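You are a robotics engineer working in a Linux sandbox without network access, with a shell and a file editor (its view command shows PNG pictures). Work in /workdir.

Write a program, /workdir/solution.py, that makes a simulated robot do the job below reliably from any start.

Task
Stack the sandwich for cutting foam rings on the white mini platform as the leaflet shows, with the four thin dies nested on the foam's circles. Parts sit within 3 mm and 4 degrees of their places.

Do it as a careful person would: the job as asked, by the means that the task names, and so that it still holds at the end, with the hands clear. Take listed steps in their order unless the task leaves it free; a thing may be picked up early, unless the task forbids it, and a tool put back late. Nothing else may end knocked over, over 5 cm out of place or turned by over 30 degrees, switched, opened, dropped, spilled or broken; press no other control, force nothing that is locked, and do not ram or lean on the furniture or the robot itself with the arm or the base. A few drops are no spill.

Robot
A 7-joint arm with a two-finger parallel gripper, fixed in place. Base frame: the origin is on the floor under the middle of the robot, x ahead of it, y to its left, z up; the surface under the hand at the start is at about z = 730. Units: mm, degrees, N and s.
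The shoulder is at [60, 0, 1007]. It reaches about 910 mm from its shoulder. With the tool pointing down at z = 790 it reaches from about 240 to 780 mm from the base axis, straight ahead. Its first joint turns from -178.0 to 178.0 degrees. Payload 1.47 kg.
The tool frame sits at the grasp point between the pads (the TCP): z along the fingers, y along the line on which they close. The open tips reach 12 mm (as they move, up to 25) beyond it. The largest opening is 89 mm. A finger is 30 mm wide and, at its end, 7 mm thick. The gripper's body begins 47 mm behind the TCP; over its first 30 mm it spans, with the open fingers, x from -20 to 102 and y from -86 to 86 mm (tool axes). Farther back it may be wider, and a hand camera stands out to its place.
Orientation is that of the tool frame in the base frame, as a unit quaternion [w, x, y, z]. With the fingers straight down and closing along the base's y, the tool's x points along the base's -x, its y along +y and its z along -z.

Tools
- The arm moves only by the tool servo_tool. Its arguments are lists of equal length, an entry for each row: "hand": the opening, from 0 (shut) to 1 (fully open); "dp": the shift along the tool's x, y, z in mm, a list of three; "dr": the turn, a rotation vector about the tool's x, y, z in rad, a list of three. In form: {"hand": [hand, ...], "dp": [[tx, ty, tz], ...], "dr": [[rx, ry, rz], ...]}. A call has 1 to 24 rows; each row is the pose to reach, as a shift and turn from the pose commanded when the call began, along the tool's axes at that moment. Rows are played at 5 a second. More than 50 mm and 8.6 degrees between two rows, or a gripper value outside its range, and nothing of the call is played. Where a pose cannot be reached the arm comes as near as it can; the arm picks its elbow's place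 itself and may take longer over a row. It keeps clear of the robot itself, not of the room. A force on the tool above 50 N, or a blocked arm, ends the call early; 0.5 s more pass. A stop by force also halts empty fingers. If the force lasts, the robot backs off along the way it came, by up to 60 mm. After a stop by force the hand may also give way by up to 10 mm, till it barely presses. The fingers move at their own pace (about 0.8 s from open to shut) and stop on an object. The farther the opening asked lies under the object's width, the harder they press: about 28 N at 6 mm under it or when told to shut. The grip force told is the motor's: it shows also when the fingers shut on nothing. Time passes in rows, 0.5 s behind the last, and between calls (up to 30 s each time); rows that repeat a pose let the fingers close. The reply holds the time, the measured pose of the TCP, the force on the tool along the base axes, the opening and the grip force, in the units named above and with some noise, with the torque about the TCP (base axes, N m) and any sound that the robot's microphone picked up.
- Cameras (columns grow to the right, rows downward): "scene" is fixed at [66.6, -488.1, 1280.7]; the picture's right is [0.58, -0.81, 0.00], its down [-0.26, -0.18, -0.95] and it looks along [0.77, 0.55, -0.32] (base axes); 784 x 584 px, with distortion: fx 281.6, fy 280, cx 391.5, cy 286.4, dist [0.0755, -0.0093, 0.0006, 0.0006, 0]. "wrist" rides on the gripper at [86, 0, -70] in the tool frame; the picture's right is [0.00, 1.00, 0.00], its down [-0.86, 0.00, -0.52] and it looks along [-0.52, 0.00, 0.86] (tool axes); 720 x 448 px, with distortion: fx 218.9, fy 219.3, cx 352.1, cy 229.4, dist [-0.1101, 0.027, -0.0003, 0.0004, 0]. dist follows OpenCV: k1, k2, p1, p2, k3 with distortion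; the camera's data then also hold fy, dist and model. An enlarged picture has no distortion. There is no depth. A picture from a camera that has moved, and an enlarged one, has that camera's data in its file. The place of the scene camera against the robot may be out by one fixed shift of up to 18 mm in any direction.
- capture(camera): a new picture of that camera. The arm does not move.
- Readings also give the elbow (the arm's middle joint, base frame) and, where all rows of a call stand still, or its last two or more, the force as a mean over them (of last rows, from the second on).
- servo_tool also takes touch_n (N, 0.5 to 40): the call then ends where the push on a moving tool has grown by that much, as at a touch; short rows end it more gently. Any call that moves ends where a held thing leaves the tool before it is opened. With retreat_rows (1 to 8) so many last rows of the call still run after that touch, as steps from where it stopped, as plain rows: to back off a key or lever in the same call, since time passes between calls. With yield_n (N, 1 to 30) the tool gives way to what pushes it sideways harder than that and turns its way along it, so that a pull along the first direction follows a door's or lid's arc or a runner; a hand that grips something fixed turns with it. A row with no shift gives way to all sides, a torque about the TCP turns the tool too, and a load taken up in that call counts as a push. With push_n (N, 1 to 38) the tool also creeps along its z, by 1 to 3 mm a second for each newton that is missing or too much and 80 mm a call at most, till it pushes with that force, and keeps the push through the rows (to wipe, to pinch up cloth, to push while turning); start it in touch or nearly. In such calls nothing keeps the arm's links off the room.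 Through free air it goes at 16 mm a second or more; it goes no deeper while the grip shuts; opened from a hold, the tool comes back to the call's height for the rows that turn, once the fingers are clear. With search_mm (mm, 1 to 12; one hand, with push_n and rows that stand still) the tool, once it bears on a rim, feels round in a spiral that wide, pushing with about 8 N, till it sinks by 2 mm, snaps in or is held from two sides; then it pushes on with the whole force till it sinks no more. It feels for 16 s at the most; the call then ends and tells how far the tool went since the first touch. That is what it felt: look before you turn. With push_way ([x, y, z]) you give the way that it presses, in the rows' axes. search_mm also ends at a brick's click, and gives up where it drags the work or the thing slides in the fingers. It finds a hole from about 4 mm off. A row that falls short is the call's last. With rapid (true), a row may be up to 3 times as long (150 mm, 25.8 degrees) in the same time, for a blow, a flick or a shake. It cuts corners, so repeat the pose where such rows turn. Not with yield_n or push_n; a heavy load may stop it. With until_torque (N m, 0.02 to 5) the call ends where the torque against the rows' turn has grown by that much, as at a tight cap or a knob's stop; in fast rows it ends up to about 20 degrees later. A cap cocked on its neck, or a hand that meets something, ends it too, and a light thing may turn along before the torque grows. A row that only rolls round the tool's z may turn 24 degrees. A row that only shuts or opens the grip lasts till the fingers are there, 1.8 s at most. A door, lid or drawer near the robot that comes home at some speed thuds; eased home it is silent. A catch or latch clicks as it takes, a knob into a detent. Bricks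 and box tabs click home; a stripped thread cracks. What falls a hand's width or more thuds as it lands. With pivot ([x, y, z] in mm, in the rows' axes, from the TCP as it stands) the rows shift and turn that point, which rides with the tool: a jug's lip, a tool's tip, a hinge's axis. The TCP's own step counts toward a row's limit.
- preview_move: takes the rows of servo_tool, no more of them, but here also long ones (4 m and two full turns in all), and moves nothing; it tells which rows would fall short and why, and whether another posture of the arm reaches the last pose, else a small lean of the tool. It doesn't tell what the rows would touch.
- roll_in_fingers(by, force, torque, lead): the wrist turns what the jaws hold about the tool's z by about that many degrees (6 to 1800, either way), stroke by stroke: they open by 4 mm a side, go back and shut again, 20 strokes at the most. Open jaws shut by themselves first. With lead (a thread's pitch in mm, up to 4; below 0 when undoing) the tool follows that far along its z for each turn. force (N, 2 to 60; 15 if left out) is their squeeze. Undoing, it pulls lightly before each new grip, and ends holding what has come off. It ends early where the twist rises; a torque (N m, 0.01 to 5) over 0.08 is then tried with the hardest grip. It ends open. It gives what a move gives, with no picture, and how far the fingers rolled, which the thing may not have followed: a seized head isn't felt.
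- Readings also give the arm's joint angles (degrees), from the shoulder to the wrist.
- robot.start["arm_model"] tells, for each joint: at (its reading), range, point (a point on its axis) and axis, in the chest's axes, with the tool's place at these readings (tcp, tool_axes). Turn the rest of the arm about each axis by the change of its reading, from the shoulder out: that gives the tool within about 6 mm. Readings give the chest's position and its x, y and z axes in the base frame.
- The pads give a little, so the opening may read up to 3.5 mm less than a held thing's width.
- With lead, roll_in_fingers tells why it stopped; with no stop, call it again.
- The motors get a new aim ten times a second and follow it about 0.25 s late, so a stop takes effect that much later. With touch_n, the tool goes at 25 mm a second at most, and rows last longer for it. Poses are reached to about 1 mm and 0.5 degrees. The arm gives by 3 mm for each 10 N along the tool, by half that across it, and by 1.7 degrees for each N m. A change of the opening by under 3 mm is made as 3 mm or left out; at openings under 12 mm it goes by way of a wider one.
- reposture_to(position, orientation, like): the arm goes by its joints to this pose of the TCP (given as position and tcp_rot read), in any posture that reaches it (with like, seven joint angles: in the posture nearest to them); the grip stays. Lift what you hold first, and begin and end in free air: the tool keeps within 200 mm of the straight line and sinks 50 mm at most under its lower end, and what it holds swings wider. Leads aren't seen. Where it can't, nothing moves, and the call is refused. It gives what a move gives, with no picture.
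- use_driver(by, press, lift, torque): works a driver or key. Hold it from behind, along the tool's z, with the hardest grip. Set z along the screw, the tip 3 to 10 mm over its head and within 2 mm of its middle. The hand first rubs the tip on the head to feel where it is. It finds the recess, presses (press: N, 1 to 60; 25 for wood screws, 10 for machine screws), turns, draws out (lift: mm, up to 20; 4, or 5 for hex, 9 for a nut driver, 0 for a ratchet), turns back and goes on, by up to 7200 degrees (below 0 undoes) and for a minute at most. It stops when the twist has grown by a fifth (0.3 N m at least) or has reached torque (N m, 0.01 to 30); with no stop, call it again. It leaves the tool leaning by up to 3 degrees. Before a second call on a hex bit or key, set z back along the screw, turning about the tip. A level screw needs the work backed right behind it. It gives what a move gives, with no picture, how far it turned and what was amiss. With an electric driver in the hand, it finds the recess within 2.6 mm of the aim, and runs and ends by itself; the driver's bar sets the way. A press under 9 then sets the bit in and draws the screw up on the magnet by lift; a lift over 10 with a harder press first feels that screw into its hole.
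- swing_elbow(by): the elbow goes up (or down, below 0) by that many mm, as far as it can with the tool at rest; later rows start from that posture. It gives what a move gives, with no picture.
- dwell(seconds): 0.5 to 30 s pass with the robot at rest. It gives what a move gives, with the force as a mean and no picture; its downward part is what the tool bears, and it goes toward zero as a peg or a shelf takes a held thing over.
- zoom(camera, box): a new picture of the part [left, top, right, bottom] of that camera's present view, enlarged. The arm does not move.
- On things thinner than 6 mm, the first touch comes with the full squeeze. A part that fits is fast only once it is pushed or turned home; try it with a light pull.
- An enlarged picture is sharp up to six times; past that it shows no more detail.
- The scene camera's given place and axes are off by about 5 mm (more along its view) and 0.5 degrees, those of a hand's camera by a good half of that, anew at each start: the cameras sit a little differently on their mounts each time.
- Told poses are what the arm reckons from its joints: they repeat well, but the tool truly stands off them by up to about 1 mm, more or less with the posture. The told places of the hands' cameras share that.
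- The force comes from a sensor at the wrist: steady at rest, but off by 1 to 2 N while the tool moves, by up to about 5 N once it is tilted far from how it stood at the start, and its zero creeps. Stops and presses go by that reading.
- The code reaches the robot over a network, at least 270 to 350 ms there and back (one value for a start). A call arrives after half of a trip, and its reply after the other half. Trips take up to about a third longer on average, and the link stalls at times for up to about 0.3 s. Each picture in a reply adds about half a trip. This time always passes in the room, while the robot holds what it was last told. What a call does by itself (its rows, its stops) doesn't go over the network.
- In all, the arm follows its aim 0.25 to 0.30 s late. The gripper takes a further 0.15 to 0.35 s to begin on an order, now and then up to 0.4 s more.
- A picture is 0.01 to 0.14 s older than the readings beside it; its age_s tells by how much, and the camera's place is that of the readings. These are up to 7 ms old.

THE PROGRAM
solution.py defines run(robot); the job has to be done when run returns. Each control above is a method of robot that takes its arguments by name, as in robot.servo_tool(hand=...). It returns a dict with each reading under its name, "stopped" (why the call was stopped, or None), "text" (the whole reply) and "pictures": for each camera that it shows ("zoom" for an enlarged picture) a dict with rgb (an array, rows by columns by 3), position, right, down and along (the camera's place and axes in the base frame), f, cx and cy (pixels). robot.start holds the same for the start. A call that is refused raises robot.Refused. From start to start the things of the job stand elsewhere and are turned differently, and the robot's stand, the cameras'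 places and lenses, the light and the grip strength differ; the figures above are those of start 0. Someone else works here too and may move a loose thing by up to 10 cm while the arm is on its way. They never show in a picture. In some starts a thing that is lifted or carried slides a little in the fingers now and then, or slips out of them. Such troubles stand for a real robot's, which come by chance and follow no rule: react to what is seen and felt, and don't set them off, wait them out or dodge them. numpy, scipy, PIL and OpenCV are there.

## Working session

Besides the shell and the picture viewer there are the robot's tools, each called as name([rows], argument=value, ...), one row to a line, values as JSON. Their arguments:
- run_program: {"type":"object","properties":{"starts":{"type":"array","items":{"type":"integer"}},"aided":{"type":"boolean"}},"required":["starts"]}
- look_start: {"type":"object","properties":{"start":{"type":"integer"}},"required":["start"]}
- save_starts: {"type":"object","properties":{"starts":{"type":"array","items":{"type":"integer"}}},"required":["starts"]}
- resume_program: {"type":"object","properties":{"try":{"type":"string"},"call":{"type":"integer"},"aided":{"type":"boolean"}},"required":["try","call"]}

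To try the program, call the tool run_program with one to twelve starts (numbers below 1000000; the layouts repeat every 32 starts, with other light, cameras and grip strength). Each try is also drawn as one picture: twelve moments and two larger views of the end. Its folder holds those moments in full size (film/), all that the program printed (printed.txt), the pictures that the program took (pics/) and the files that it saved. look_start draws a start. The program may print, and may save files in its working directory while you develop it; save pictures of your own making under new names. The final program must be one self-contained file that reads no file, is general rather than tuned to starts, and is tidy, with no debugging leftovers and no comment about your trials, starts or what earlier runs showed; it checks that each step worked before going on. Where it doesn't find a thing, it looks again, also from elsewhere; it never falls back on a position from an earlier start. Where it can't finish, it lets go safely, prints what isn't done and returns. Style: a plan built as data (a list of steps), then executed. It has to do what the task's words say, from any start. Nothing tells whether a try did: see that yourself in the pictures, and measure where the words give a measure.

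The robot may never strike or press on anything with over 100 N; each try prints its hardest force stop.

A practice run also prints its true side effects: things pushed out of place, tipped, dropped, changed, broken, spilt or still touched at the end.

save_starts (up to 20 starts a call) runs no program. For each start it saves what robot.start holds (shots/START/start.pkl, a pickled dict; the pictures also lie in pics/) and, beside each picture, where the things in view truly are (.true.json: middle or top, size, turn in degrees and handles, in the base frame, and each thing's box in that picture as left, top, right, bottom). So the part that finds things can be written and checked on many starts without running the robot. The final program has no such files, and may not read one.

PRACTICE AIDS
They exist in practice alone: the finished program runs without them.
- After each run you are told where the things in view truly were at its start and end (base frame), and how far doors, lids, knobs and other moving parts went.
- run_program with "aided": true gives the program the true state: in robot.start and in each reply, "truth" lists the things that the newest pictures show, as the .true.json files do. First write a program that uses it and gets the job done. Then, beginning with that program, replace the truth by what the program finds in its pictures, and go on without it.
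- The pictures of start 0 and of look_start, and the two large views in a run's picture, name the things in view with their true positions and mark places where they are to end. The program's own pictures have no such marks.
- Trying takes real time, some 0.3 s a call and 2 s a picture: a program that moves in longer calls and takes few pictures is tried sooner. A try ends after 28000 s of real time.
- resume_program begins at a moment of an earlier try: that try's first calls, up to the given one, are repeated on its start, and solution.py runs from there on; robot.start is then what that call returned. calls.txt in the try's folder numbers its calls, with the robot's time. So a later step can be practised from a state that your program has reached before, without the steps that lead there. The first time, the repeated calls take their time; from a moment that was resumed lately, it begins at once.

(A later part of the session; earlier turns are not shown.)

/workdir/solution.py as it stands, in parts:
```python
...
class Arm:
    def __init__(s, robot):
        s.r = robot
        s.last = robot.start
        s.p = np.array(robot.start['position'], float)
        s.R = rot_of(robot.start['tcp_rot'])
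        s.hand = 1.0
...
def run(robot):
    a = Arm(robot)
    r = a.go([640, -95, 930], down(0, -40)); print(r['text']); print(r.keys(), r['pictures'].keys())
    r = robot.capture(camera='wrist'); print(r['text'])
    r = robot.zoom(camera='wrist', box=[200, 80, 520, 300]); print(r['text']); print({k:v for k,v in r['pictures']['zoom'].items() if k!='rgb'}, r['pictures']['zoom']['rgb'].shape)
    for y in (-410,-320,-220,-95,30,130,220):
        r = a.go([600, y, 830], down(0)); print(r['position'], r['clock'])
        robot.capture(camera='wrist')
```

View /workdir/runs/004_start0/film.png

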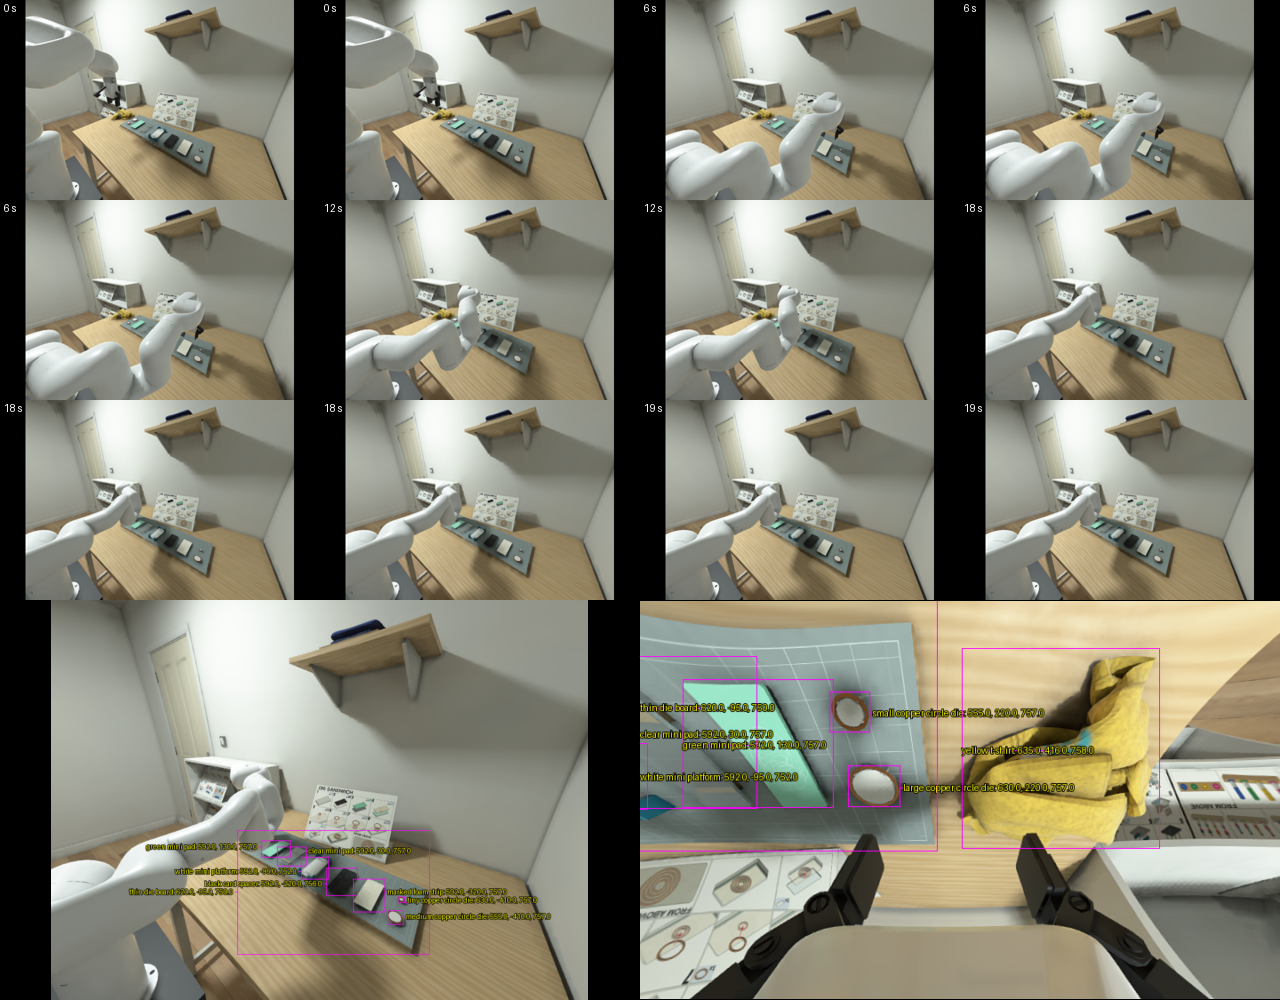

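View /workdir/runs/004_start0/pics/003_zoom.png

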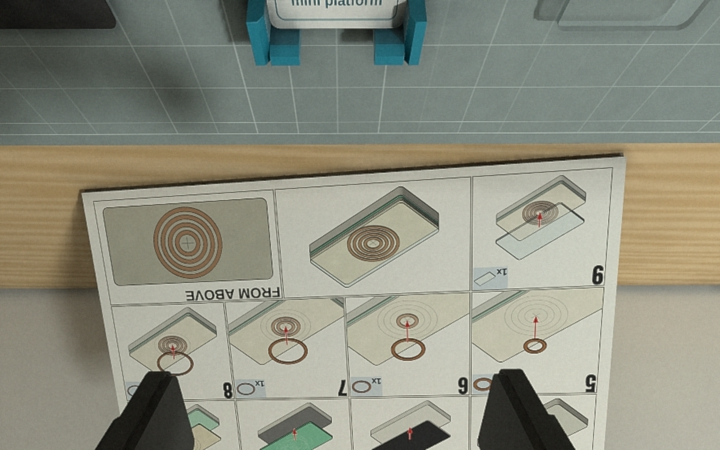

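View /workdir/runs/004_start0/pics/006_wrist.png

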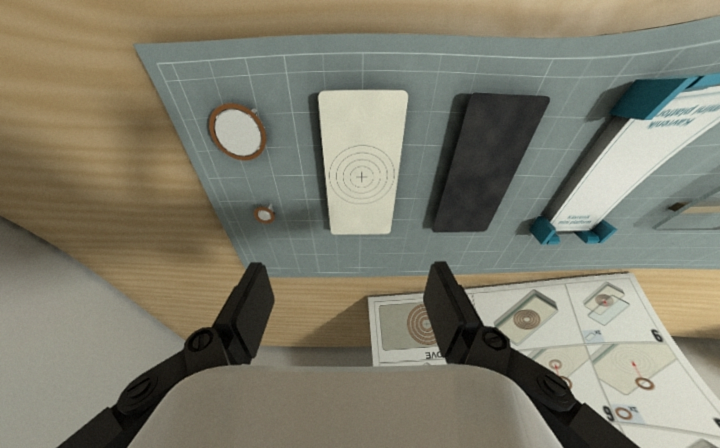

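View /workdir/runs/004_start0/pics/013_wrist.png

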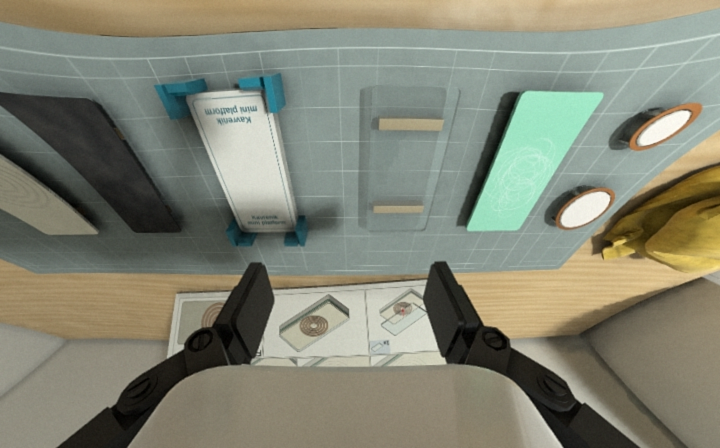

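```bash
cd /workdir; cat > lib.py <<'E'
import math
import numpy as np
from scipy.spatial.transform import Rotation as Rot

def rot_of(q):
    return Rot.from_quat([q[1], q[2], q[3], q[0]]).as_matrix()
def quat_of(R):
    q = Rot.from_matrix(R).as_quat(); return [q[3], q[0], q[1], q[2]]

def down(yaw, pitch=0.0):
    """Tool pointing down; camera looks outward along base direction yaw (deg)."""
    R0 = np.array([[-1., 0, 0], [0, 1, 0], [0, 0, -1]])
    return Rot.from_euler('z', yaw, degrees=True).as_matrix() @ R0 @ Rot.from_euler('y', pitch, degrees=True).as_matrix()

def project(pic, P):
    d = np.asarray(P, float) - pic['position']
    x, y = d @ pic['right'] / (d @ pic['along']), d @ pic['down'] / (d @ pic['along'])
    if 'dist' in pic:
        k1, k2, p1, p2, k3 = pic['dist']; r2 = x*x + y*y; g = 1 + k1*r2 + k2*r2*r2 + k3*r2**3
        x, y = x*g + 2*p1*x*y + p2*(r2 + 2*x*x), y*g + p1*(r2 + 2*y*y) + 2*p2*x*y
    return np.stack([pic['cx'] + pic['f']*x, pic['cy'] + pic.get('fy', pic['f'])*y], -1)

class Arm:
    def __init__(s, robot):
        s.r = robot
        s.last = robot.start
        s.sync()
        s.hand = 1.0
    def sync(s):
        s.p = np.array(s.last['position'], float); s.R = rot_of(s.last['tcp_rot'])
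    def repost(s, p, R, like=None):
        kw = {} if like is None else dict(like=like)
        s.last = s.r.reposture_to(position=list(map(float,p)), orientation=quat_of(R), **kw); s.sync(); return s.last
    def go(s, p, R=None, hand=None, step=40, ang=7.5, hold=0, **kw):
        R = s.R if R is None else R
        hand = s.hand if hand is None else hand
        p = np.array(p, float)
        while True:
            d = s.R.T @ (p - s.p)
            rv = Rot.from_matrix(s.R.T @ R).as_rotvec()
            n = max(1, math.ceil(np.linalg.norm(d) / step), math.ceil(np.degrees(np.linalg.norm(rv)) / ang))
            m = min(n, 24 - hold)
            fr = [(i + 1) / n for i in range(m)]
            fr += [fr[-1]] * hold
            s.last = s.r.servo_tool(hand=[hand] * len(fr), dp=[(d * f).tolist() for f in fr], dr=[(rv * f).tolist() for f in fr], **kw)
            s.hand = hand
            s.p = s.p + s.R @ d * fr[-1]
            s.R = s.R @ Rot.from_rotvec(rv * fr[-1]).as_matrix()
            if s.last['stopped'] or np.linalg.norm(s.p - s.last['position']) > 4:
                print('SHORT', p, s.last['text'])
                s.sync()
                return s.last
            if m == n: return s.last
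E
cat > body.py <<'E'
def zoom_at(robot, cam, pic, P, half):
    u, v = project(pic, P)
    h, w = pic['rgb'].shape[:2]
    return robot.zoom(camera=cam, box=[int(u-half), int(v-half*h/w), int(u+half), int(v+half*h/w)])
def run(robot):
    a = Arm(robot)
    r = robot.zoom(camera='scene', box=[350, 260, 530, 395])
    r = robot.zoom(camera='scene', box=[330, 340, 460, 437])
    r = robot.zoom(camera='scene', box=[410, 390, 540, 487])
    print(a.repost([450,0,950], down(0), like=[0,0,0,90,0,80,0])['text'])
    for y in (-410,-220,-95,30,220):
        r = a.go([530, y, 790], down(0,-25)); print(r['position'], r['joint angles'], r['clock'])
        pic = robot.capture(camera='wrist')['pictures']['wrist']
        zoom_at(robot, 'wrist', pic, [560, y, 755], 100)
        if y in (-410, 220): zoom_at(robot, 'wrist', pic, [630, y, 755], 60)
E
cat lib.py body.py > solution.py
```

```text
(no output)
```

run_program(starts=[0])

```text
start 0: the program ran to its end; ended at 24 s after 21 calls; force stops 0; side effects: none; picture: runs/005_start0/film.png
truly, at the start (base frame, mm): black card spacer middle [592.0, -220.0, 756.0], turned -90.0 degrees; green mini pad middle [592.0, 130.0, 757.0], turned -90.0 degrees; marked foam strip middle [592.0, -320.0, 757.0], turned -90.0 degrees; tiny copper circle die middle [630.0, -410.0, 757.0], turned -90.0 degrees; small copper circle die middle [555.0, 220.0, 757.0], turned -90.0 degrees; medium copper circle die middle [555.0, -410.0, 757.0], turned -90.0 degrees; large copper circle die middle [630.0, 220.0, 757.0], turned -90.0 degrees; clear mini pad middle [592.0, 30.0, 757.0], turned -90.0 degrees; white mini platform middle [592.0, -95.0, 752.0], turned -90.0 degrees; thin die board middle [620.0,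 -95.0, 750.0], turned -90.0 degrees; yellow t-shirt middle [635.0, 416.0, 758.0], its own corners (two of the hem, then the upper outer ends) [[698.0, 398.0, 732.0], [669.0, 485.0, 732.0], [639.0, 512.0, 731.0], [679.0, 334.0, 731.0]], the middle of its top edge [535.0, 437.0, 732.0], 21% lying open
truly, at the end (base frame, mm): black card spacer middle [592.0, -220.0, 756.0], turned -90.0 degrees; green mini pad middle [592.0, 130.0, 757.0], turned -90.0 degrees; marked foam strip middle [592.0, -320.0, 757.0], turned -90.0 degrees; tiny copper circle die middle [630.0, -410.0, 757.0], turned -90.0 degrees; small copper circle die middle [555.0, 220.0, 757.0], turned -90.0 degrees; medium copper circle die middle [555.0, -410.0, 757.0], turned -90.0 degrees; large copper circle die middle [630.0, 220.0, 757.0], turned -90.0 degrees; clear mini pad middle [592.0, 30.0, 757.0], turned -90.0 degrees; yellow t-shirt middle [635.0, 416.0, 758.0], its own corners (two of the hem, then the upper outer ends) [[698.0, 398.0, 732.0], [669.0, 485.0, 732.0], [639.0, 512.0, 731.0], [679.0, 334.0, 731.0]], the middle of its top edge [535.0, 437.0, 732.0], 21% lying open; white mini platform middle [592.0, -95.0, 752.0], turned -90.0 degrees; thin die board middle [620.0, -95.0, 750.0], turned -90.0 degrees
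clock: 7.3
position: [450.3, 0.2, 950.0]
tcp_rot: [0.0, -0.002, 1.0, 0.0]
contact_force: [0.1, -0.3, -0.3]
torque: [0.03, 0.02, 0.0]
gripper_width: 88.7
finger_force: 0.0
joint angles: [-105.8, -91.8, 58.6, 126.9, 71.3, 115.9, 123.4]
elbow: [183.0, 271.1, 1025.1]
chest position: [0.1, 0.1, 1007.1]
chest axes: [[1.0, 0.0, 0.0], [0.0, 1.0, 0.0], [0.0, 0.0, 1.0]]
[528.7, -409.6, 790.2] [-167.8, -88.8, 89.8, 103.6, 113.8, 90.6, 88.8] 11.3
[528.4, -218.9, 790.8] [-131.2, -88.3, 90.1, 130.9, 113.7, 85.6, 96.9] 14.4
[529.5, -94.5, 789.7] [-107.6, -88.7, 91.1, 139.8, 113.4, 79.0, 110.3] 16.9
[529.9, 29.1, 789.3] [-87.5, -89.6, 92.5, 141.2, 111.2, 72.1, 128.0] 20.1
[530.5, 218.9, 790.2] [-71.1, -91.5, 93.0, 129.1, 102.2, 65.2, 157.9] 22.8
```

```bash
cd /workdir; ls runs/005_start0/pics/*.png; python3 -c "
from PIL import Image
import glob
f=sorted(glob.glob('runs/005_start0/pics/*zoom.png'))
ims=[Image.open(x) for x in f]
print([i.size for i in ims])
ims[0].resize((1176,876),Image.LANCZOS).save('pics/leaf.png')
W=Image.new('RGB',(1440,450*4))
for i,m in enumerate(ims[3:]): W.paste(m.rotate(180),((i%2)*720,(i//2)*450))
W.save('pics/m.png')
W=Image.new('RGB',(1568,590))
for i,m in enumerate(ims[1:3]): W.paste(m,((i%2)*784,0))
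W.save('pics/m2.png')
"
```

```text
runs/005_start0/pics/000_scene.png
runs/005_start0/pics/000_wrist.png
runs/005_start0/pics/001_zoom.png
runs/005_start0/pics/002_zoom.png
runs/005_start0/pics/003_zoom.png
runs/005_start0/pics/007_wrist.png
runs/005_start0/pics/008_zoom.png
runs/005_start0/pics/009_zoom.png
runs/005_start0/pics/012_wrist.png
runs/005_start0/pics/013_zoom.png
runs/005_start0/pics/015_wrist.png
runs/005_start0/pics/016_zoom.png
runs/005_start0/pics/019_wrist.png
runs/005_start0/pics/020_zoom.png
runs/005_start0/pics/023_wrist.png
runs/005_start0/pics/024_zoom.png
runs/005_start0/pics/025_zoom.png
[(784, 585), (784, 585), (784, 585), (720, 450), (720, 450), (720, 450), (720, 450), (720, 450), (720, 450), (720, 450)]
```

View /workdir/pics/leaf.png

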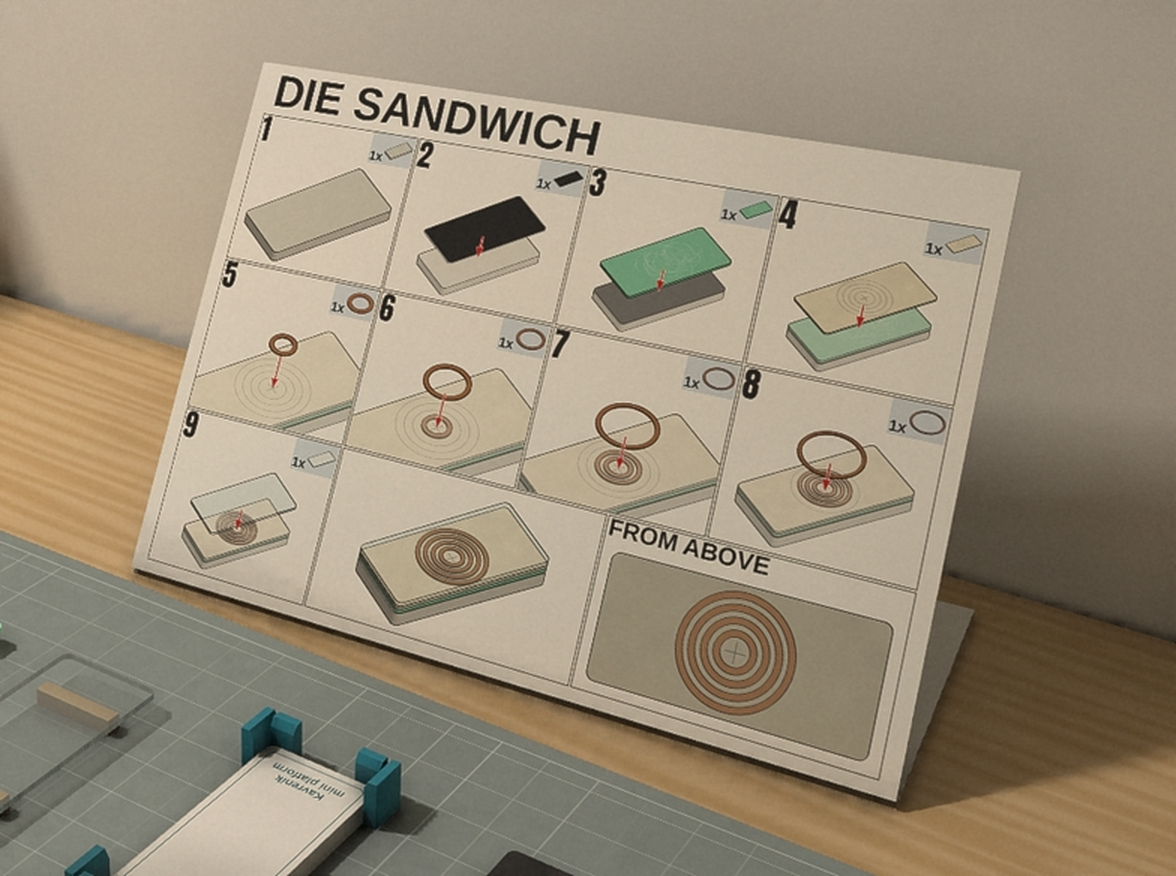

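View /workdir/pics/m.png

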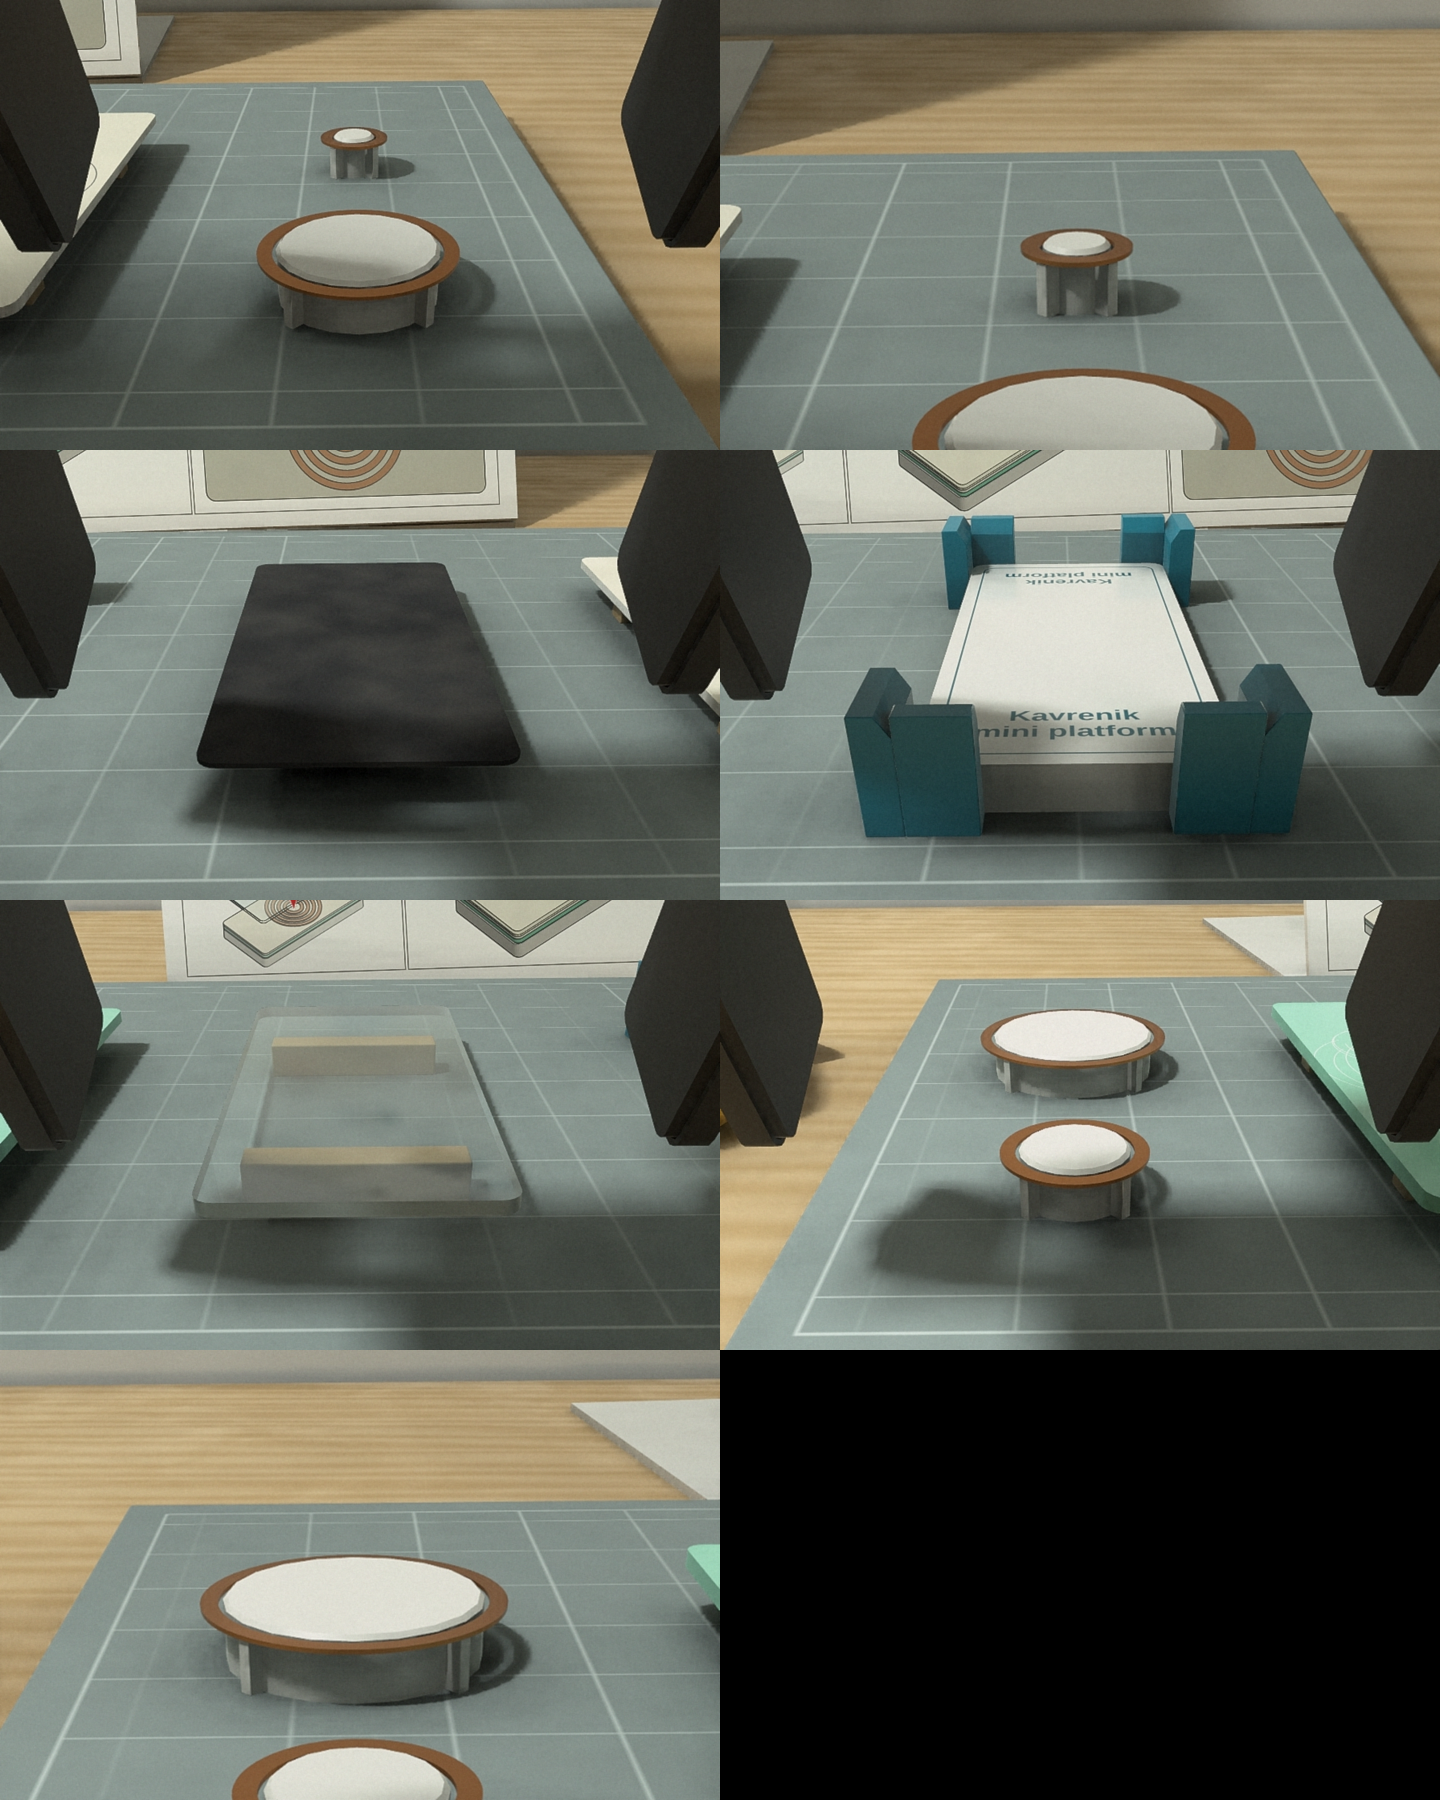

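View /workdir/pics/m2.png

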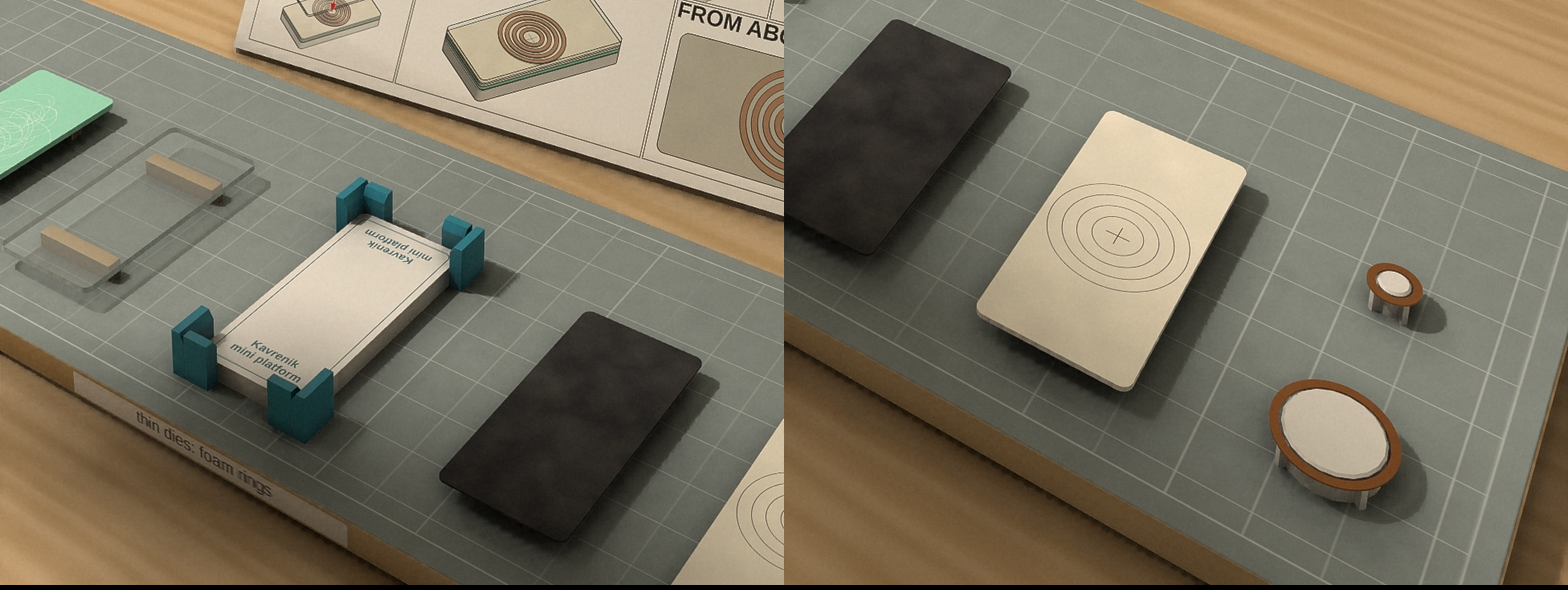

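```bash
cd /workdir; python3 - <<'E'
import pickle
for s in range(6):
    d=pickle.load(open(f'shots/{s}/start.pkl','rb'))
    for c in ('wrist','scene'):
        p=d['pictures'][c]; print(s,c,p['f'],p['fy'],p['cx'],p['cy'],p['dist'], (p['position']-d['position']).round(1) if c=='wrist' else '', p['along'])
E
python3 - <<'E'
s=open('/workdir/lib.py').read()
s=s.replace('''R0 = np.array([[-1., 0, 0], [0, 1, 0], [0, 0, -1]])''','''R0 = np.array([[1., 0, 0], [0, -1, 0], [0, 0, -1]])''').replace('camera looks outward along base direction yaw (deg)','x along yaw, fingers leaning that way by pitch')
open('/workdir/lib.py','w').write(s)
E
cat > body.py <<'E'
def run(robot):
    a = Arm(robot)
    print(a.repost([500,0,950], down(0), like=[0,0,0,90,0,80,0])['text'])
    X, Y = 690, -20
    a.go([X-20,Y,830])
    X=680
    for tilt, op in ((0,0),(0,19),(0,30),(0,41),(0,52),(0,58),(0,70),(0,89),(10,19),(20,19),(30,19),(-10,19)):
        a.go([X,Y,790], down(0,tilt), hand=op/89, hold=5)
        f0 = a.last['contact_force'][2]
        r = a.go([X,Y,750], step=2, touch_n=3)
        print('T',tilt,op,r['stopped'],r['position'],r['contact_force'],r['gripper_width'],f0, r['clock'])
        if (tilt,op)==(0,0): print(r['text'])
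        z=r['position'][2]
        a.go([X,Y,z+1.5],hold=2)
        for dz in (0.5,0,-0.5,-1,-1.5):
            r=a.go([X,Y,z+dz],hold=3)
            print('    ',round(z+dz,2),r['position'],r['contact_force'][2])
        a.go([X,Y,790])
    print(r['text'])
E
cat lib.py body.py > solution.py
```

```text
0 wrist 218.9 219.3 352.1 229.4 [-0.1101  0.027  -0.0003  0.0004  0.    ] [-87.1   2.1  70. ] [ 0.5156 -0.0009 -0.8568]
0 scene 281.6 280.0 391.5 286.4 [ 0.0755 -0.0093  0.0006  0.0006  0.    ]  [ 0.7703  0.5534 -0.317 ]
1 wrist 218.9 219.3 352.1 229.4 [-0.1101  0.027  -0.0003  0.0004  0.    ] [-87.1   1.3  70. ] [ 0.5166 -0.001  -0.8563]
1 scene 340.5 338.6 391.5 286.4 [ 0.0755 -0.0093  0.0006  0.0006  0.    ]  [ 0.6568 -0.6914 -0.3011]
2 wrist 218.9 219.3 352.1 229.4 [-0.1101  0.027  -0.0003  0.0004  0.    ] [-85.4  -1.5  70.1] [ 5.179e-01  6.000e-04 -8.554e-01]
2 scene 250.4 249.0 391.5 286.4 [ 0.0755 -0.0093  0.0006  0.0006  0.    ]  [-0.1397 -0.3715 -0.9179]
3 wrist 218.9 219.3 352.1 229.4 [-0.1101  0.027  -0.0003  0.0004  0.    ] [-84.6  -0.1  70.2] [ 0.5166 -0.001  -0.8562]
3 scene 313.7 312.0 391.5 286.4 [ 0.0755 -0.0093  0.0006  0.0006  0.    ]  [ 0.5148 -0.6452 -0.5645]
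4 wrist 218.9 219.3 352.1 229.4 [-0.1101  0.027  -0.0003  0.0004  0.    ] [-87.5  -0.6  70.2] [ 5.167e-01 -3.000e-04 -8.561e-01]
4 scene 352.5 350.5 391.5 286.4 [ 0.0755 -0.0093  0.0006  0.0006  0.    ]  [ 0.0892 -0.6987 -0.7099]
5 wrist 218.9 219.3 352.1 229.4 [-0.1101  0.027  -0.0003  0.0004  0.    ] [-87.8   0.6  70.1] [ 5.187e-01 -8.000e-04 -8.550e-01]
5 scene 397.6 395.4 391.5 286.4 [ 0.0755 -0.0093  0.0006  0.0006  0.    ]  [ 0.3726  0.8665 -0.3321]
```

run_program(starts=[0])

```text
start 0: the program ran to its end; ended at 200 s after 110 calls; force stops 0; side effects: none; picture: runs/006_start0/film.png
truly, at the start (base frame, mm): black card spacer middle [592.0, -220.0, 756.0], turned -90.0 degrees; green mini pad middle [592.0, 130.0, 757.0], turned -90.0 degrees; marked foam strip middle [592.0, -320.0, 757.0], turned -90.0 degrees; tiny copper circle die middle [630.0, -410.0, 757.0], turned -90.0 degrees; small copper circle die middle [555.0, 220.0, 757.0], turned -90.0 degrees; medium copper circle die middle [555.0, -410.0, 757.0], turned -90.0 degrees; large copper circle die middle [630.0, 220.0, 757.0], turned -90.0 degrees; clear mini pad middle [592.0, 30.0, 757.0], turned -90.0 degrees; white mini platform middle [592.0, -95.0, 752.0], turned -90.0 degrees; thin die board middle [620.0, -95.0, 750.0], turned -90.0 degrees; yellow t-shirt middle [635.0, 416.0, 758.0], its own corners (two of the hem, then the upper outer ends) [[698.0, 398.0, 732.0], [669.0, 485.0, 732.0], [639.0, 512.0, 731.0], [679.0, 334.0, 731.0]], the middle of its top edge [535.0, 437.0, 732.0], 21% lying open
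truly, at the end (base frame, mm): black card spacer middle [592.0, -220.0, 756.0], turned -90.0 degrees; green mini pad middle [592.0, 130.0, 757.0], turned -90.0 degrees; marked foam strip middle [592.0, -320.0, 757.0], turned -90.0 degrees; tiny copper circle die middle [630.0, -410.0, 757.0], turned -90.0 degrees; small copper circle die middle [555.0, 220.0, 757.0], turned -90.0 degrees; medium copper circle die middle [555.0, -410.0, 757.0], turned -90.0 degrees; large copper circle die middle [630.0, 220.0, 757.0], turned -90.0 degrees; clear mini pad middle [592.0, 30.0, 757.0], turned -90.0 degrees; thin die board middle [620.0, -95.0, 750.0], turned -90.0 degrees; white mini platform middle [592.0, -95.0, 752.0], turned -90.0 degrees; die sandwich leaflet middle [884.0, -86.0, 863.0], turned -84.0 degrees; yellow t-shirt middle [635.0, 416.0, 758.0], its own corners (two of the hem, then the upper outer ends) [[698.0, 398.0, 732.0], [669.0, 485.0, 732.0], [639.0, 512.0, 731.0], [679.0, 334.0, 731.0]], the middle of its top edge [535.0, 437.0, 732.0], 21% lying open
8, 775.5] 2.3
     774.2 [679.4, -19.8, 775.5] 4.2
SHORT [680. -20. 750.] clock: 173.0
position: [679.9, -19.8, 776.0]
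tcp_rot: [0.002, 0.966, 0.0, 0.257]
contact_force: [-0.7, 0.2, 0.7]
torque: [-0.02, -0.04, 0.01]
gripper_width: 18.8
finger_force: 0.0
joint angles: [-3.3, 33.7, 1.8, 119.1, 2.8, -2.5, -4.9]
elbow: [265.9, -9.9, 1222.1]
joints allow a turn about the tool's z of: [230.0, -230.0]
chest position: [0.1, 0.1, 1007.1]
chest axes: [[1.0, 0.0, 0.0], [0.0, 1.0, 0.0], [0.0, 0.0, 1.0]]
stopped in row 9: the force on the tool changed by as much as was asked; the commanded pose now lies on the row's line, as far along as the tool got
T 30 19 stopped in row 9: the force on the tool changed by as much as was asked; the commanded pose now lies on the row's line, as far along as the tool got [679.9, -19.8, 776.0] [-0.7, 0.2, 0.7] 18.8 0.2 173.0
     776.5 [679.9, -19.7, 777.1] 0.1
     776.0 [679.9, -19.9, 776.0] 0.1
     775.5 [679.9, -19.9, 776.1] 0.2
     775.0 [680.0, -19.9, 776.0] 2.5
     774.5 [680.0, -19.9, 776.0] 2.7
SHORT [680. -20. 750.] clock: 189.2
position: [679.5, -20.2, 774.3]
tcp_rot: [-0.001, 0.996, 0.001, -0.086]
contact_force: [-0.7, 0.1, 0.3]
torque: [-0.03, -0.06, 0.01]
gripper_width: 18.8
finger_force: 0.0
joint angles: [-1.0, 50.2, -1.1, 73.2, 0.7, 66.5, -2.3]
elbow: [319.2, -6.2, 1153.9]
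joints allow a turn about the tool's z of: [200.0, -190.0]
chest position: [0.1, 0.1, 1007.1]
chest axes: [[1.0, 0.0, 0.0], [0.0, 1.0, 0.0], [0.0, 0.0, 1.0]]
stopped in row 10: the force on the tool changed by as much as was asked; the commanded pose now lies on the row's line, as far along as the tool got
T -10 19 stopped in row 10: the force on the tool changed by as much as was asked; the commanded pose now lies on the row's line, as far along as the tool got [679.5, -20.2, 774.3] [-0.7, 0.1, 0.3] 18.8 -0.4 189.2
     774.8 [680.5, -19.6, 774.5] -0.5
     774.3 [680.5, -19.6, 774.5] -0.4
     773.8 [680.7, -19.6, 774.3] 1.2
     773.3 [680.7, -19.6, 774.3] 1.9
     772.8 [680.7, -19.6, 774.3] 1.7
clock: 198.6
position: [680.7, -19.6, 774.3]
tcp_rot: [-0.001, 0.996, 0.001, -0.085]
contact_force: [-0.1, 0.2, 1.7]
mean force: [-0.08, 0.15, 1.78]
torque: [-0.06, -0.1, 0.0]
gripper_width: 18.8
finger_force: 0.0
joint angles: [-1.0, 50.4, -1.1, 72.9, 0.7, 66.5, -2.3]
elbow: [319.0, -6.1, 1152.9]
joints allow a turn about the tool's z of: [200.0, -190.0]
chest position: [0.1, 0.1, 1007.1]
chest axes: [[1.0, 0.0, 0.0], [0.0, 1.0, 0.0], [0.0, 0.0, 1.0]]
```

```bash
cd /workdir; head -11 runs/006_start0/printed.txt; grep -E '^(T |     )' runs/006_start0/printed.txt | sed 's/stopped in row.*tool got//' | awk '/^T/{printf "\n%s\n",$0;next}{printf "%s/%s/%s |",$1,$4,$5}'
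```

```text
clock: 3.6
position: [499.7, -0.2, 949.6]
tcp_rot: [0.0, 1.0, 0.0, 0.0]
contact_force: [0.2, 0.1, -0.5]
torque: [-0.02, 0.02, 0.02]
gripper_width: 88.7
finger_force: 0.0
joint angles: [0.9, -4.5, -0.9, 125.0, -0.1, 59.5, 0.1]
elbow: [89.0, 0.1, 1303.1]
chest position: [0.1, 0.1, 1007.1]
chest axes: [[1.0, 0.0, 0.0], [0.0, 1.0, 0.0], [0.0, 0.0, 1.0]]

T 0 0  [680.4, -19.9, 771.1] [-0.3, 0.0, 0.5] 0.0 0.1 12.6
771.6/772.0]/-0.3 |771.1/771.0]/-0.2 |770.6/771.0]/-0.2 |770.1/771.0]/2.3 |769.6/771.0]/2.4 |
T 0 19  [680.3, -20.0, 771.9] [-0.1, 0.1, 0.7] 18.8 -0.3 29.6
772.4/771.9]/0.1 |771.9/772.0]/0.1 |771.4/771.8]/1.9 |770.9/771.8]/2.5 |770.4/771.8]/2.2 |
T 0 30  [679.7, -19.8, 771.9] [-0.4, -0.1, 0.3] 30.0 0.0 45.4
772.4/773.0]/0.0 |771.9/771.8]/-0.3 |771.4/771.8]/-0.6 |770.9/771.8]/2.6 |770.4/771.8]/2.3 |
T 0 41  [680.3, -20.4, 770.6] [0.1, 0.1, 0.3] 40.9 0.0 61.2
771.1/770.9]/-0.2 |770.6/770.9]/-0.3 |770.1/770.7]/1.4 |769.6/770.7]/2.2 |769.1/770.7]/2.1 |
T 0 52  [679.9, -20.0, 769.3] [-0.8, 0.1, 0.3] 52.1 0.0 77.1
769.8/770.4]/0.1 |769.3/769.3]/0.2 |768.8/769.3]/0.1 |768.3/769.2]/2.4 |767.8/769.2]/2.6 |
T 0 58  [680.0, -19.8, 768.5] [-0.6, 0.3, 0.2] 58.0 -0.2 93.1
769.0/768.6]/-0.2 |768.5/768.5]/-0.4 |768.0/768.4]/1.9 |767.5/768.4]/2.0 |767.0/768.4]/2.2 |
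T 0 70  [679.4, -19.7, 765.5] [-0.6, 0.5, 0.5] 69.9 -0.1 109.5
766.0/765.8]/-0.3 |765.5/765.9]/-0.3 |765.0/765.7]/1.5 |764.5/765.7]/1.8 |764.0/765.7]/1.9 |
T 0 89  [681.0, -19.9, 758.9] [-0.5, 0.1, 0.3] 88.7 -0.2 126.5
759.4/759.3]/-0.2 |758.9/759.3]/0.1 |758.4/759.0]/1.5 |757.9/759.0]/2.0 |757.4/759.0]/4.3 |
T 10 19  [679.6, -20.1, 774.5] [-0.5, 0.1, 0.0] 18.8 -0.1 142.3
775.0/775.4]/-0.1 |774.5/774.1]/-0.1 |774.0/774.1]/-0.3 |773.5/774.1]/2.2 |773.0/774.1]/4.1 |
T 20 19  [679.9, -20.4, 775.7] [-0.8, 0.2, 0.7] 18.8 -0.1 157.7
776.2/776.6]/-0.1 |775.7/775.6]/-0.1 |775.2/775.6]/-0.3 |774.7/775.5]/2.3 |774.2/775.5]/4.2 |
T 30 19  [679.9, -19.8, 776.0] [-0.7, 0.2, 0.7] 18.8 0.2 173.0
776.5/777.1]/0.1 |776.0/776.0]/0.1 |775.5/776.1]/0.2 |775.0/776.0]/2.5 |774.5/776.0]/2.7 |
T -10 19  [679.5, -20.2, 774.3] [-0.7, 0.1, 0.3] 18.8 -0.4 189.2
774.8/774.5]/-0.5 |774.3/774.5]/-0.4 |773.8/774.3]/1.2 |773.3/774.3]/1.9 |772.8/774.3]/1.7 |
```

```bash
cd /workdir; sed -i "s/print('SHORT', p, s.last\['text'\])/if 'touch_n' not in kw: print('SHORT', p, s.last['text'])/" lib.py
cat > body.py <<'E'
def L(op): return math.sqrt(55**2-(op/2-9)**2)-30.09
def zoom_at(robot, cam, pic, P, half):
    u, v = project(pic, P)
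    h, w = pic['rgb'].shape[:2]
    return robot.zoom(camera=cam, box=[int(u-half), int(v-half*h/w), int(u+half), int(v+half*h/w)])
def show(r, key):
    for t in r.get('truth', []):
        if t['name'].startswith(key): print('    truth', t)
def fine(a, p, n=4):
    p=np.array(p,float)
    a.go(p,hold=1)
    for i in range(n):
        e=p-a.last['position']
        print('    err',e.round(2))
        if np.abs(e).max()<0.3: break
        a.go(a.p+e,hold=1)
def run(robot):
    a = Arm(robot)
    a.repost([500,0,950], down(0), like=[0,0,0,90,0,80,0])
    a.go([592,-220,830],hand=0.8)
    for ax in range(3):
        out=[]
        for k in (0,.3,.6,.9,1.2,1.5,1.8,1.5,1.2,.9,.6,.3,0):
            p=np.array([592,-220,830.]); p[ax]+=k
            r=a.go(p); out.append((k,round(r['position'][ax]-p[ax]+k,1)))
        print(ax,[(k,float(v)) for k,v in out])
    C=np.array([592,-95.])
    z=757
    for key,xy,w,th,d in (('black',(592,-220),58,1,2),('green',(592,130),58,3,2),('marked',(592,-320),58,2,2),('tiny',(630,-410),19,0,1.5),('small',(555,220),30,0,1.5),('medium',(555,-410),41,0,1.5),('large',(630,220),52,1,1.5),('clear',(592,30),58,3,2)):
        print('==',key)
        a.go([*xy,830],hand=(w+14)/88.9)
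        a.go([*xy,756-d+L(w)+8])
        fine(a,[*xy,756-d+L(w)])
        r=a.go(a.p,hand=(w-1.5)/88.9,hold=4); print('  grip',r['gripper_width'],r['finger_force'],r['contact_force'],r['position'])
        r=a.go([*xy,800],step=10); print('  lift',r['gripper_width'],r['finger_force'],r['stopped'])
        a.go([*xy,815])
        a.go([*C,815]); 
        fine(a,[*C,z+L(w)+3])
        r=robot.capture(camera='wrist'); show(r,key)
        zoom_at(robot,'wrist',r['pictures']['wrist'],[*C,z+3],100)
        r=a.go([*C,z+L(w)-4],step=1,touch_n=2); print('  down',r['stopped'] and 'touch',r['position'],r['position'][2]-L(w),r['contact_force'],r['gripper_width'])
        r=a.go(a.p,hand=(w+10)/88.9,hold=3)
        a.go([*C,815],step=15)
        r=robot.capture(camera='wrist'); show(r,key)
        zoom_at(robot,'wrist',r['pictures']['wrist'],[*C,z+3],100)
        z+=th
E
cat lib.py body.py > solution.py
```

```text
(no output)
```

run_program(starts=[0], aided=true)

```text
start 0: the program ran to its end; ended at 277 s after 214 calls; force stops 1, the hardest at 50 N; side effects: none; picture: runs/007_start0/film.png
truly, at the start (base frame, mm): black card spacer middle [592.0, -220.0, 756.0], turned -90.0 degrees; green mini pad middle [592.0, 130.0, 757.0], turned -90.0 degrees; marked foam strip middle [592.0, -320.0, 757.0], turned -90.0 degrees; tiny copper circle die middle [630.0, -410.0, 757.0], turned -90.0 degrees; small copper circle die middle [555.0, 220.0, 757.0], turned -90.0 degrees; medium copper circle die middle [555.0, -410.0, 757.0], turned -90.0 degrees; large copper circle die middle [630.0, 220.0, 757.0], turned -90.0 degrees; clear mini pad middle [592.0, 30.0, 757.0], turned -90.0 degrees; white mini platform middle [592.0, -95.0, 752.0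], turned -90.0 degrees; thin die board middle [620.0, -95.0, 750.0], turned -90.0 degrees; yellow t-shirt middle [635.0, 416.0, 758.0], its own corners (two of the hem, then the upper outer ends) [[698.0, 398.0, 732.0], [669.0, 485.0, 732.0], [639.0, 512.0, 731.0], [679.0, 334.0, 731.0]], the middle of its top edge [535.0, 437.0, 732.0], 21% lying open
truly, at the end (base frame, mm): black card spacer middle [591.0, -231.0, 757.0], turned -90.0 degrees; green mini pad middle [593.0, -95.0, 758.0], turned -90.0 degrees; marked foam strip middle [592.0, -95.0, 761.0], turned -90.0 degrees; tiny copper circle die middle [592.0, -95.0, 762.0], turned -90.0 degrees; small copper circle die middle [591.0, -95.0, 762.0], turned -90.0 degrees; medium copper circle die middle [592.0, -95.0, 762.0], turned -90.0 degrees; large copper circle die middle [592.0, -95.0, 762.0], turned -90.0 degrees; clear mini pad middle [592.0, -95.0, 764.0], turned -90.0 degrees; white mini platform middle [592.0, -95.0, 752.0], turned -90.0 degrees; thin die board middle [620.0, -95.0, 750.0], turned -90.0 degrees; die sandwich leaflet middle [884.0, -86.0, 863.0], turned -84.0 degrees
    err [0.1  0.6  0.98]
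    err [-0.2  -0.7  -0.22]
    err [ 0.1   0.7  -0.22]
    truth {'name': 'small copper circle die', 'centre': [592.0, -94.0, 769.0], 'size': [30.0, 30.0, 1.0], 'yaw': -90.0, 'tilt': 0, 'foot_top_z': [769.0, 770.0]}
  down touch [591.8, -94.6, 786.6] 762.0182522686534 [-0.4, 0.1, 0.2] 30.0
    truth {'name': 'small copper circle die', 'centre': [591.0, -95.0, 763.0], 'size': [30.0, 30.0, 1.0], 'yaw': -90.0, 'tilt': 0, 'foot_top_z': [762.0, 763.0]}
== medium
    err [ 0.4  -0.1  -0.11]
    err [ 0.4  -0.1  -0.21]
    err [-0.1   0.9  -0.11]
    err [-0.3  -0.6  -0.21]
  grip 40.9 18.3 [-0.8, 0.5, 1.7] [555.1, -409.6, 778.3]
  lift 40.9 17.9 None
    err [ 0.7  -0.4   0.79]
    err [ 0.1   0.5  -0.31]
    err [-1.   -0.1  -0.31]
    err [ 0.5  -0.2  -0.31]
    truth {'name': 'medium copper circle die', 'centre': [593.0, -96.0, 767.0], 'size': [41.0, 41.0, 1.0], 'yaw': -90.0, 'tilt': 0, 'foot_top_z': [767.0, 768.0]}
  down touch [591.6, -94.8, 785.5] 761.805708613016 [-0.3, -0.1, 0.0] 40.9
    truth {'name': 'medium copper circle die', 'centre': [592.0, -95.0, 763.0], 'size': [41.0, 41.0, 1.0], 'yaw': -90.0, 'tilt': 0, 'foot_top_z': [762.0, 763.0]}
== large
    err [-1.8  -0.2  -0.48]
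    err [0.4  0.4  0.72]
    err [-0.5  -0.3  -0.58]
    err [0.6  0.5  0.62]
  grip 52.1 17.4 [-0.6, 0.3, 0.1] [630.4, 220.3, 777.4]
  lift 52.1 17.4 None
    err [-0.3   0.   -0.28]
    truth {'name': 'large copper circle die', 'centre': [592.0, -95.0, 768.0], 'size': [52.0, 52.0, 1.0], 'yaw': -90.0, 'tilt': 0, 'foot_top_z': [767.0, 769.0]}
  down touch [592.3, -95.1, 784.2] 761.9832126775119 [-0.5, -0.1, -0.1] 51.7
    truth {'name': 'large copper circle die', 'centre': [592.0, -95.0, 763.0], 'size': [52.0, 52.0, 1.0], 'yaw': -90.0, 'tilt': 0, 'foot_top_z': [762.0, 763.0]}
== clear
    err [-0.5   0.3   0.04]
    err [ 0.2  -0.8   0.24]
    err [-0.6   0.4  -0.06]
    err [0.9  0.   0.14]
  grip 58.0 18.4 [-0.7, -0.1, -0.4] [592.5, 29.6, 775.3]
  lift 58.0 17.6 None
    err [-0.5   0.3   0.14]
    err [ 0.2  -0.6   0.04]
    err [-0.4   0.3   0.14]
    err [ 0.1  -0.7   0.14]
    truth {'name': 'clear mini pad', 'centre': [591.0, -96.0, 770.0], 'size': [58.0, 124.0, 3.0], 'yaw': -90.0, 'tilt': 0, 'foot_top_z': [769.0, 772.0]}
  down touch [591.8, -95.4, 785.6] 764.455246170202 [-0.6, 0.2, -0.5] 58.0
    truth {'name': 'clear mini pad', 'centre': [592.0, -95.0, 764.0], 'size': [58.0, 124.0, 3.0], 'yaw': -90.0, 'tilt': 0, 'foot_top_z': [763.0, 766.0]}
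```

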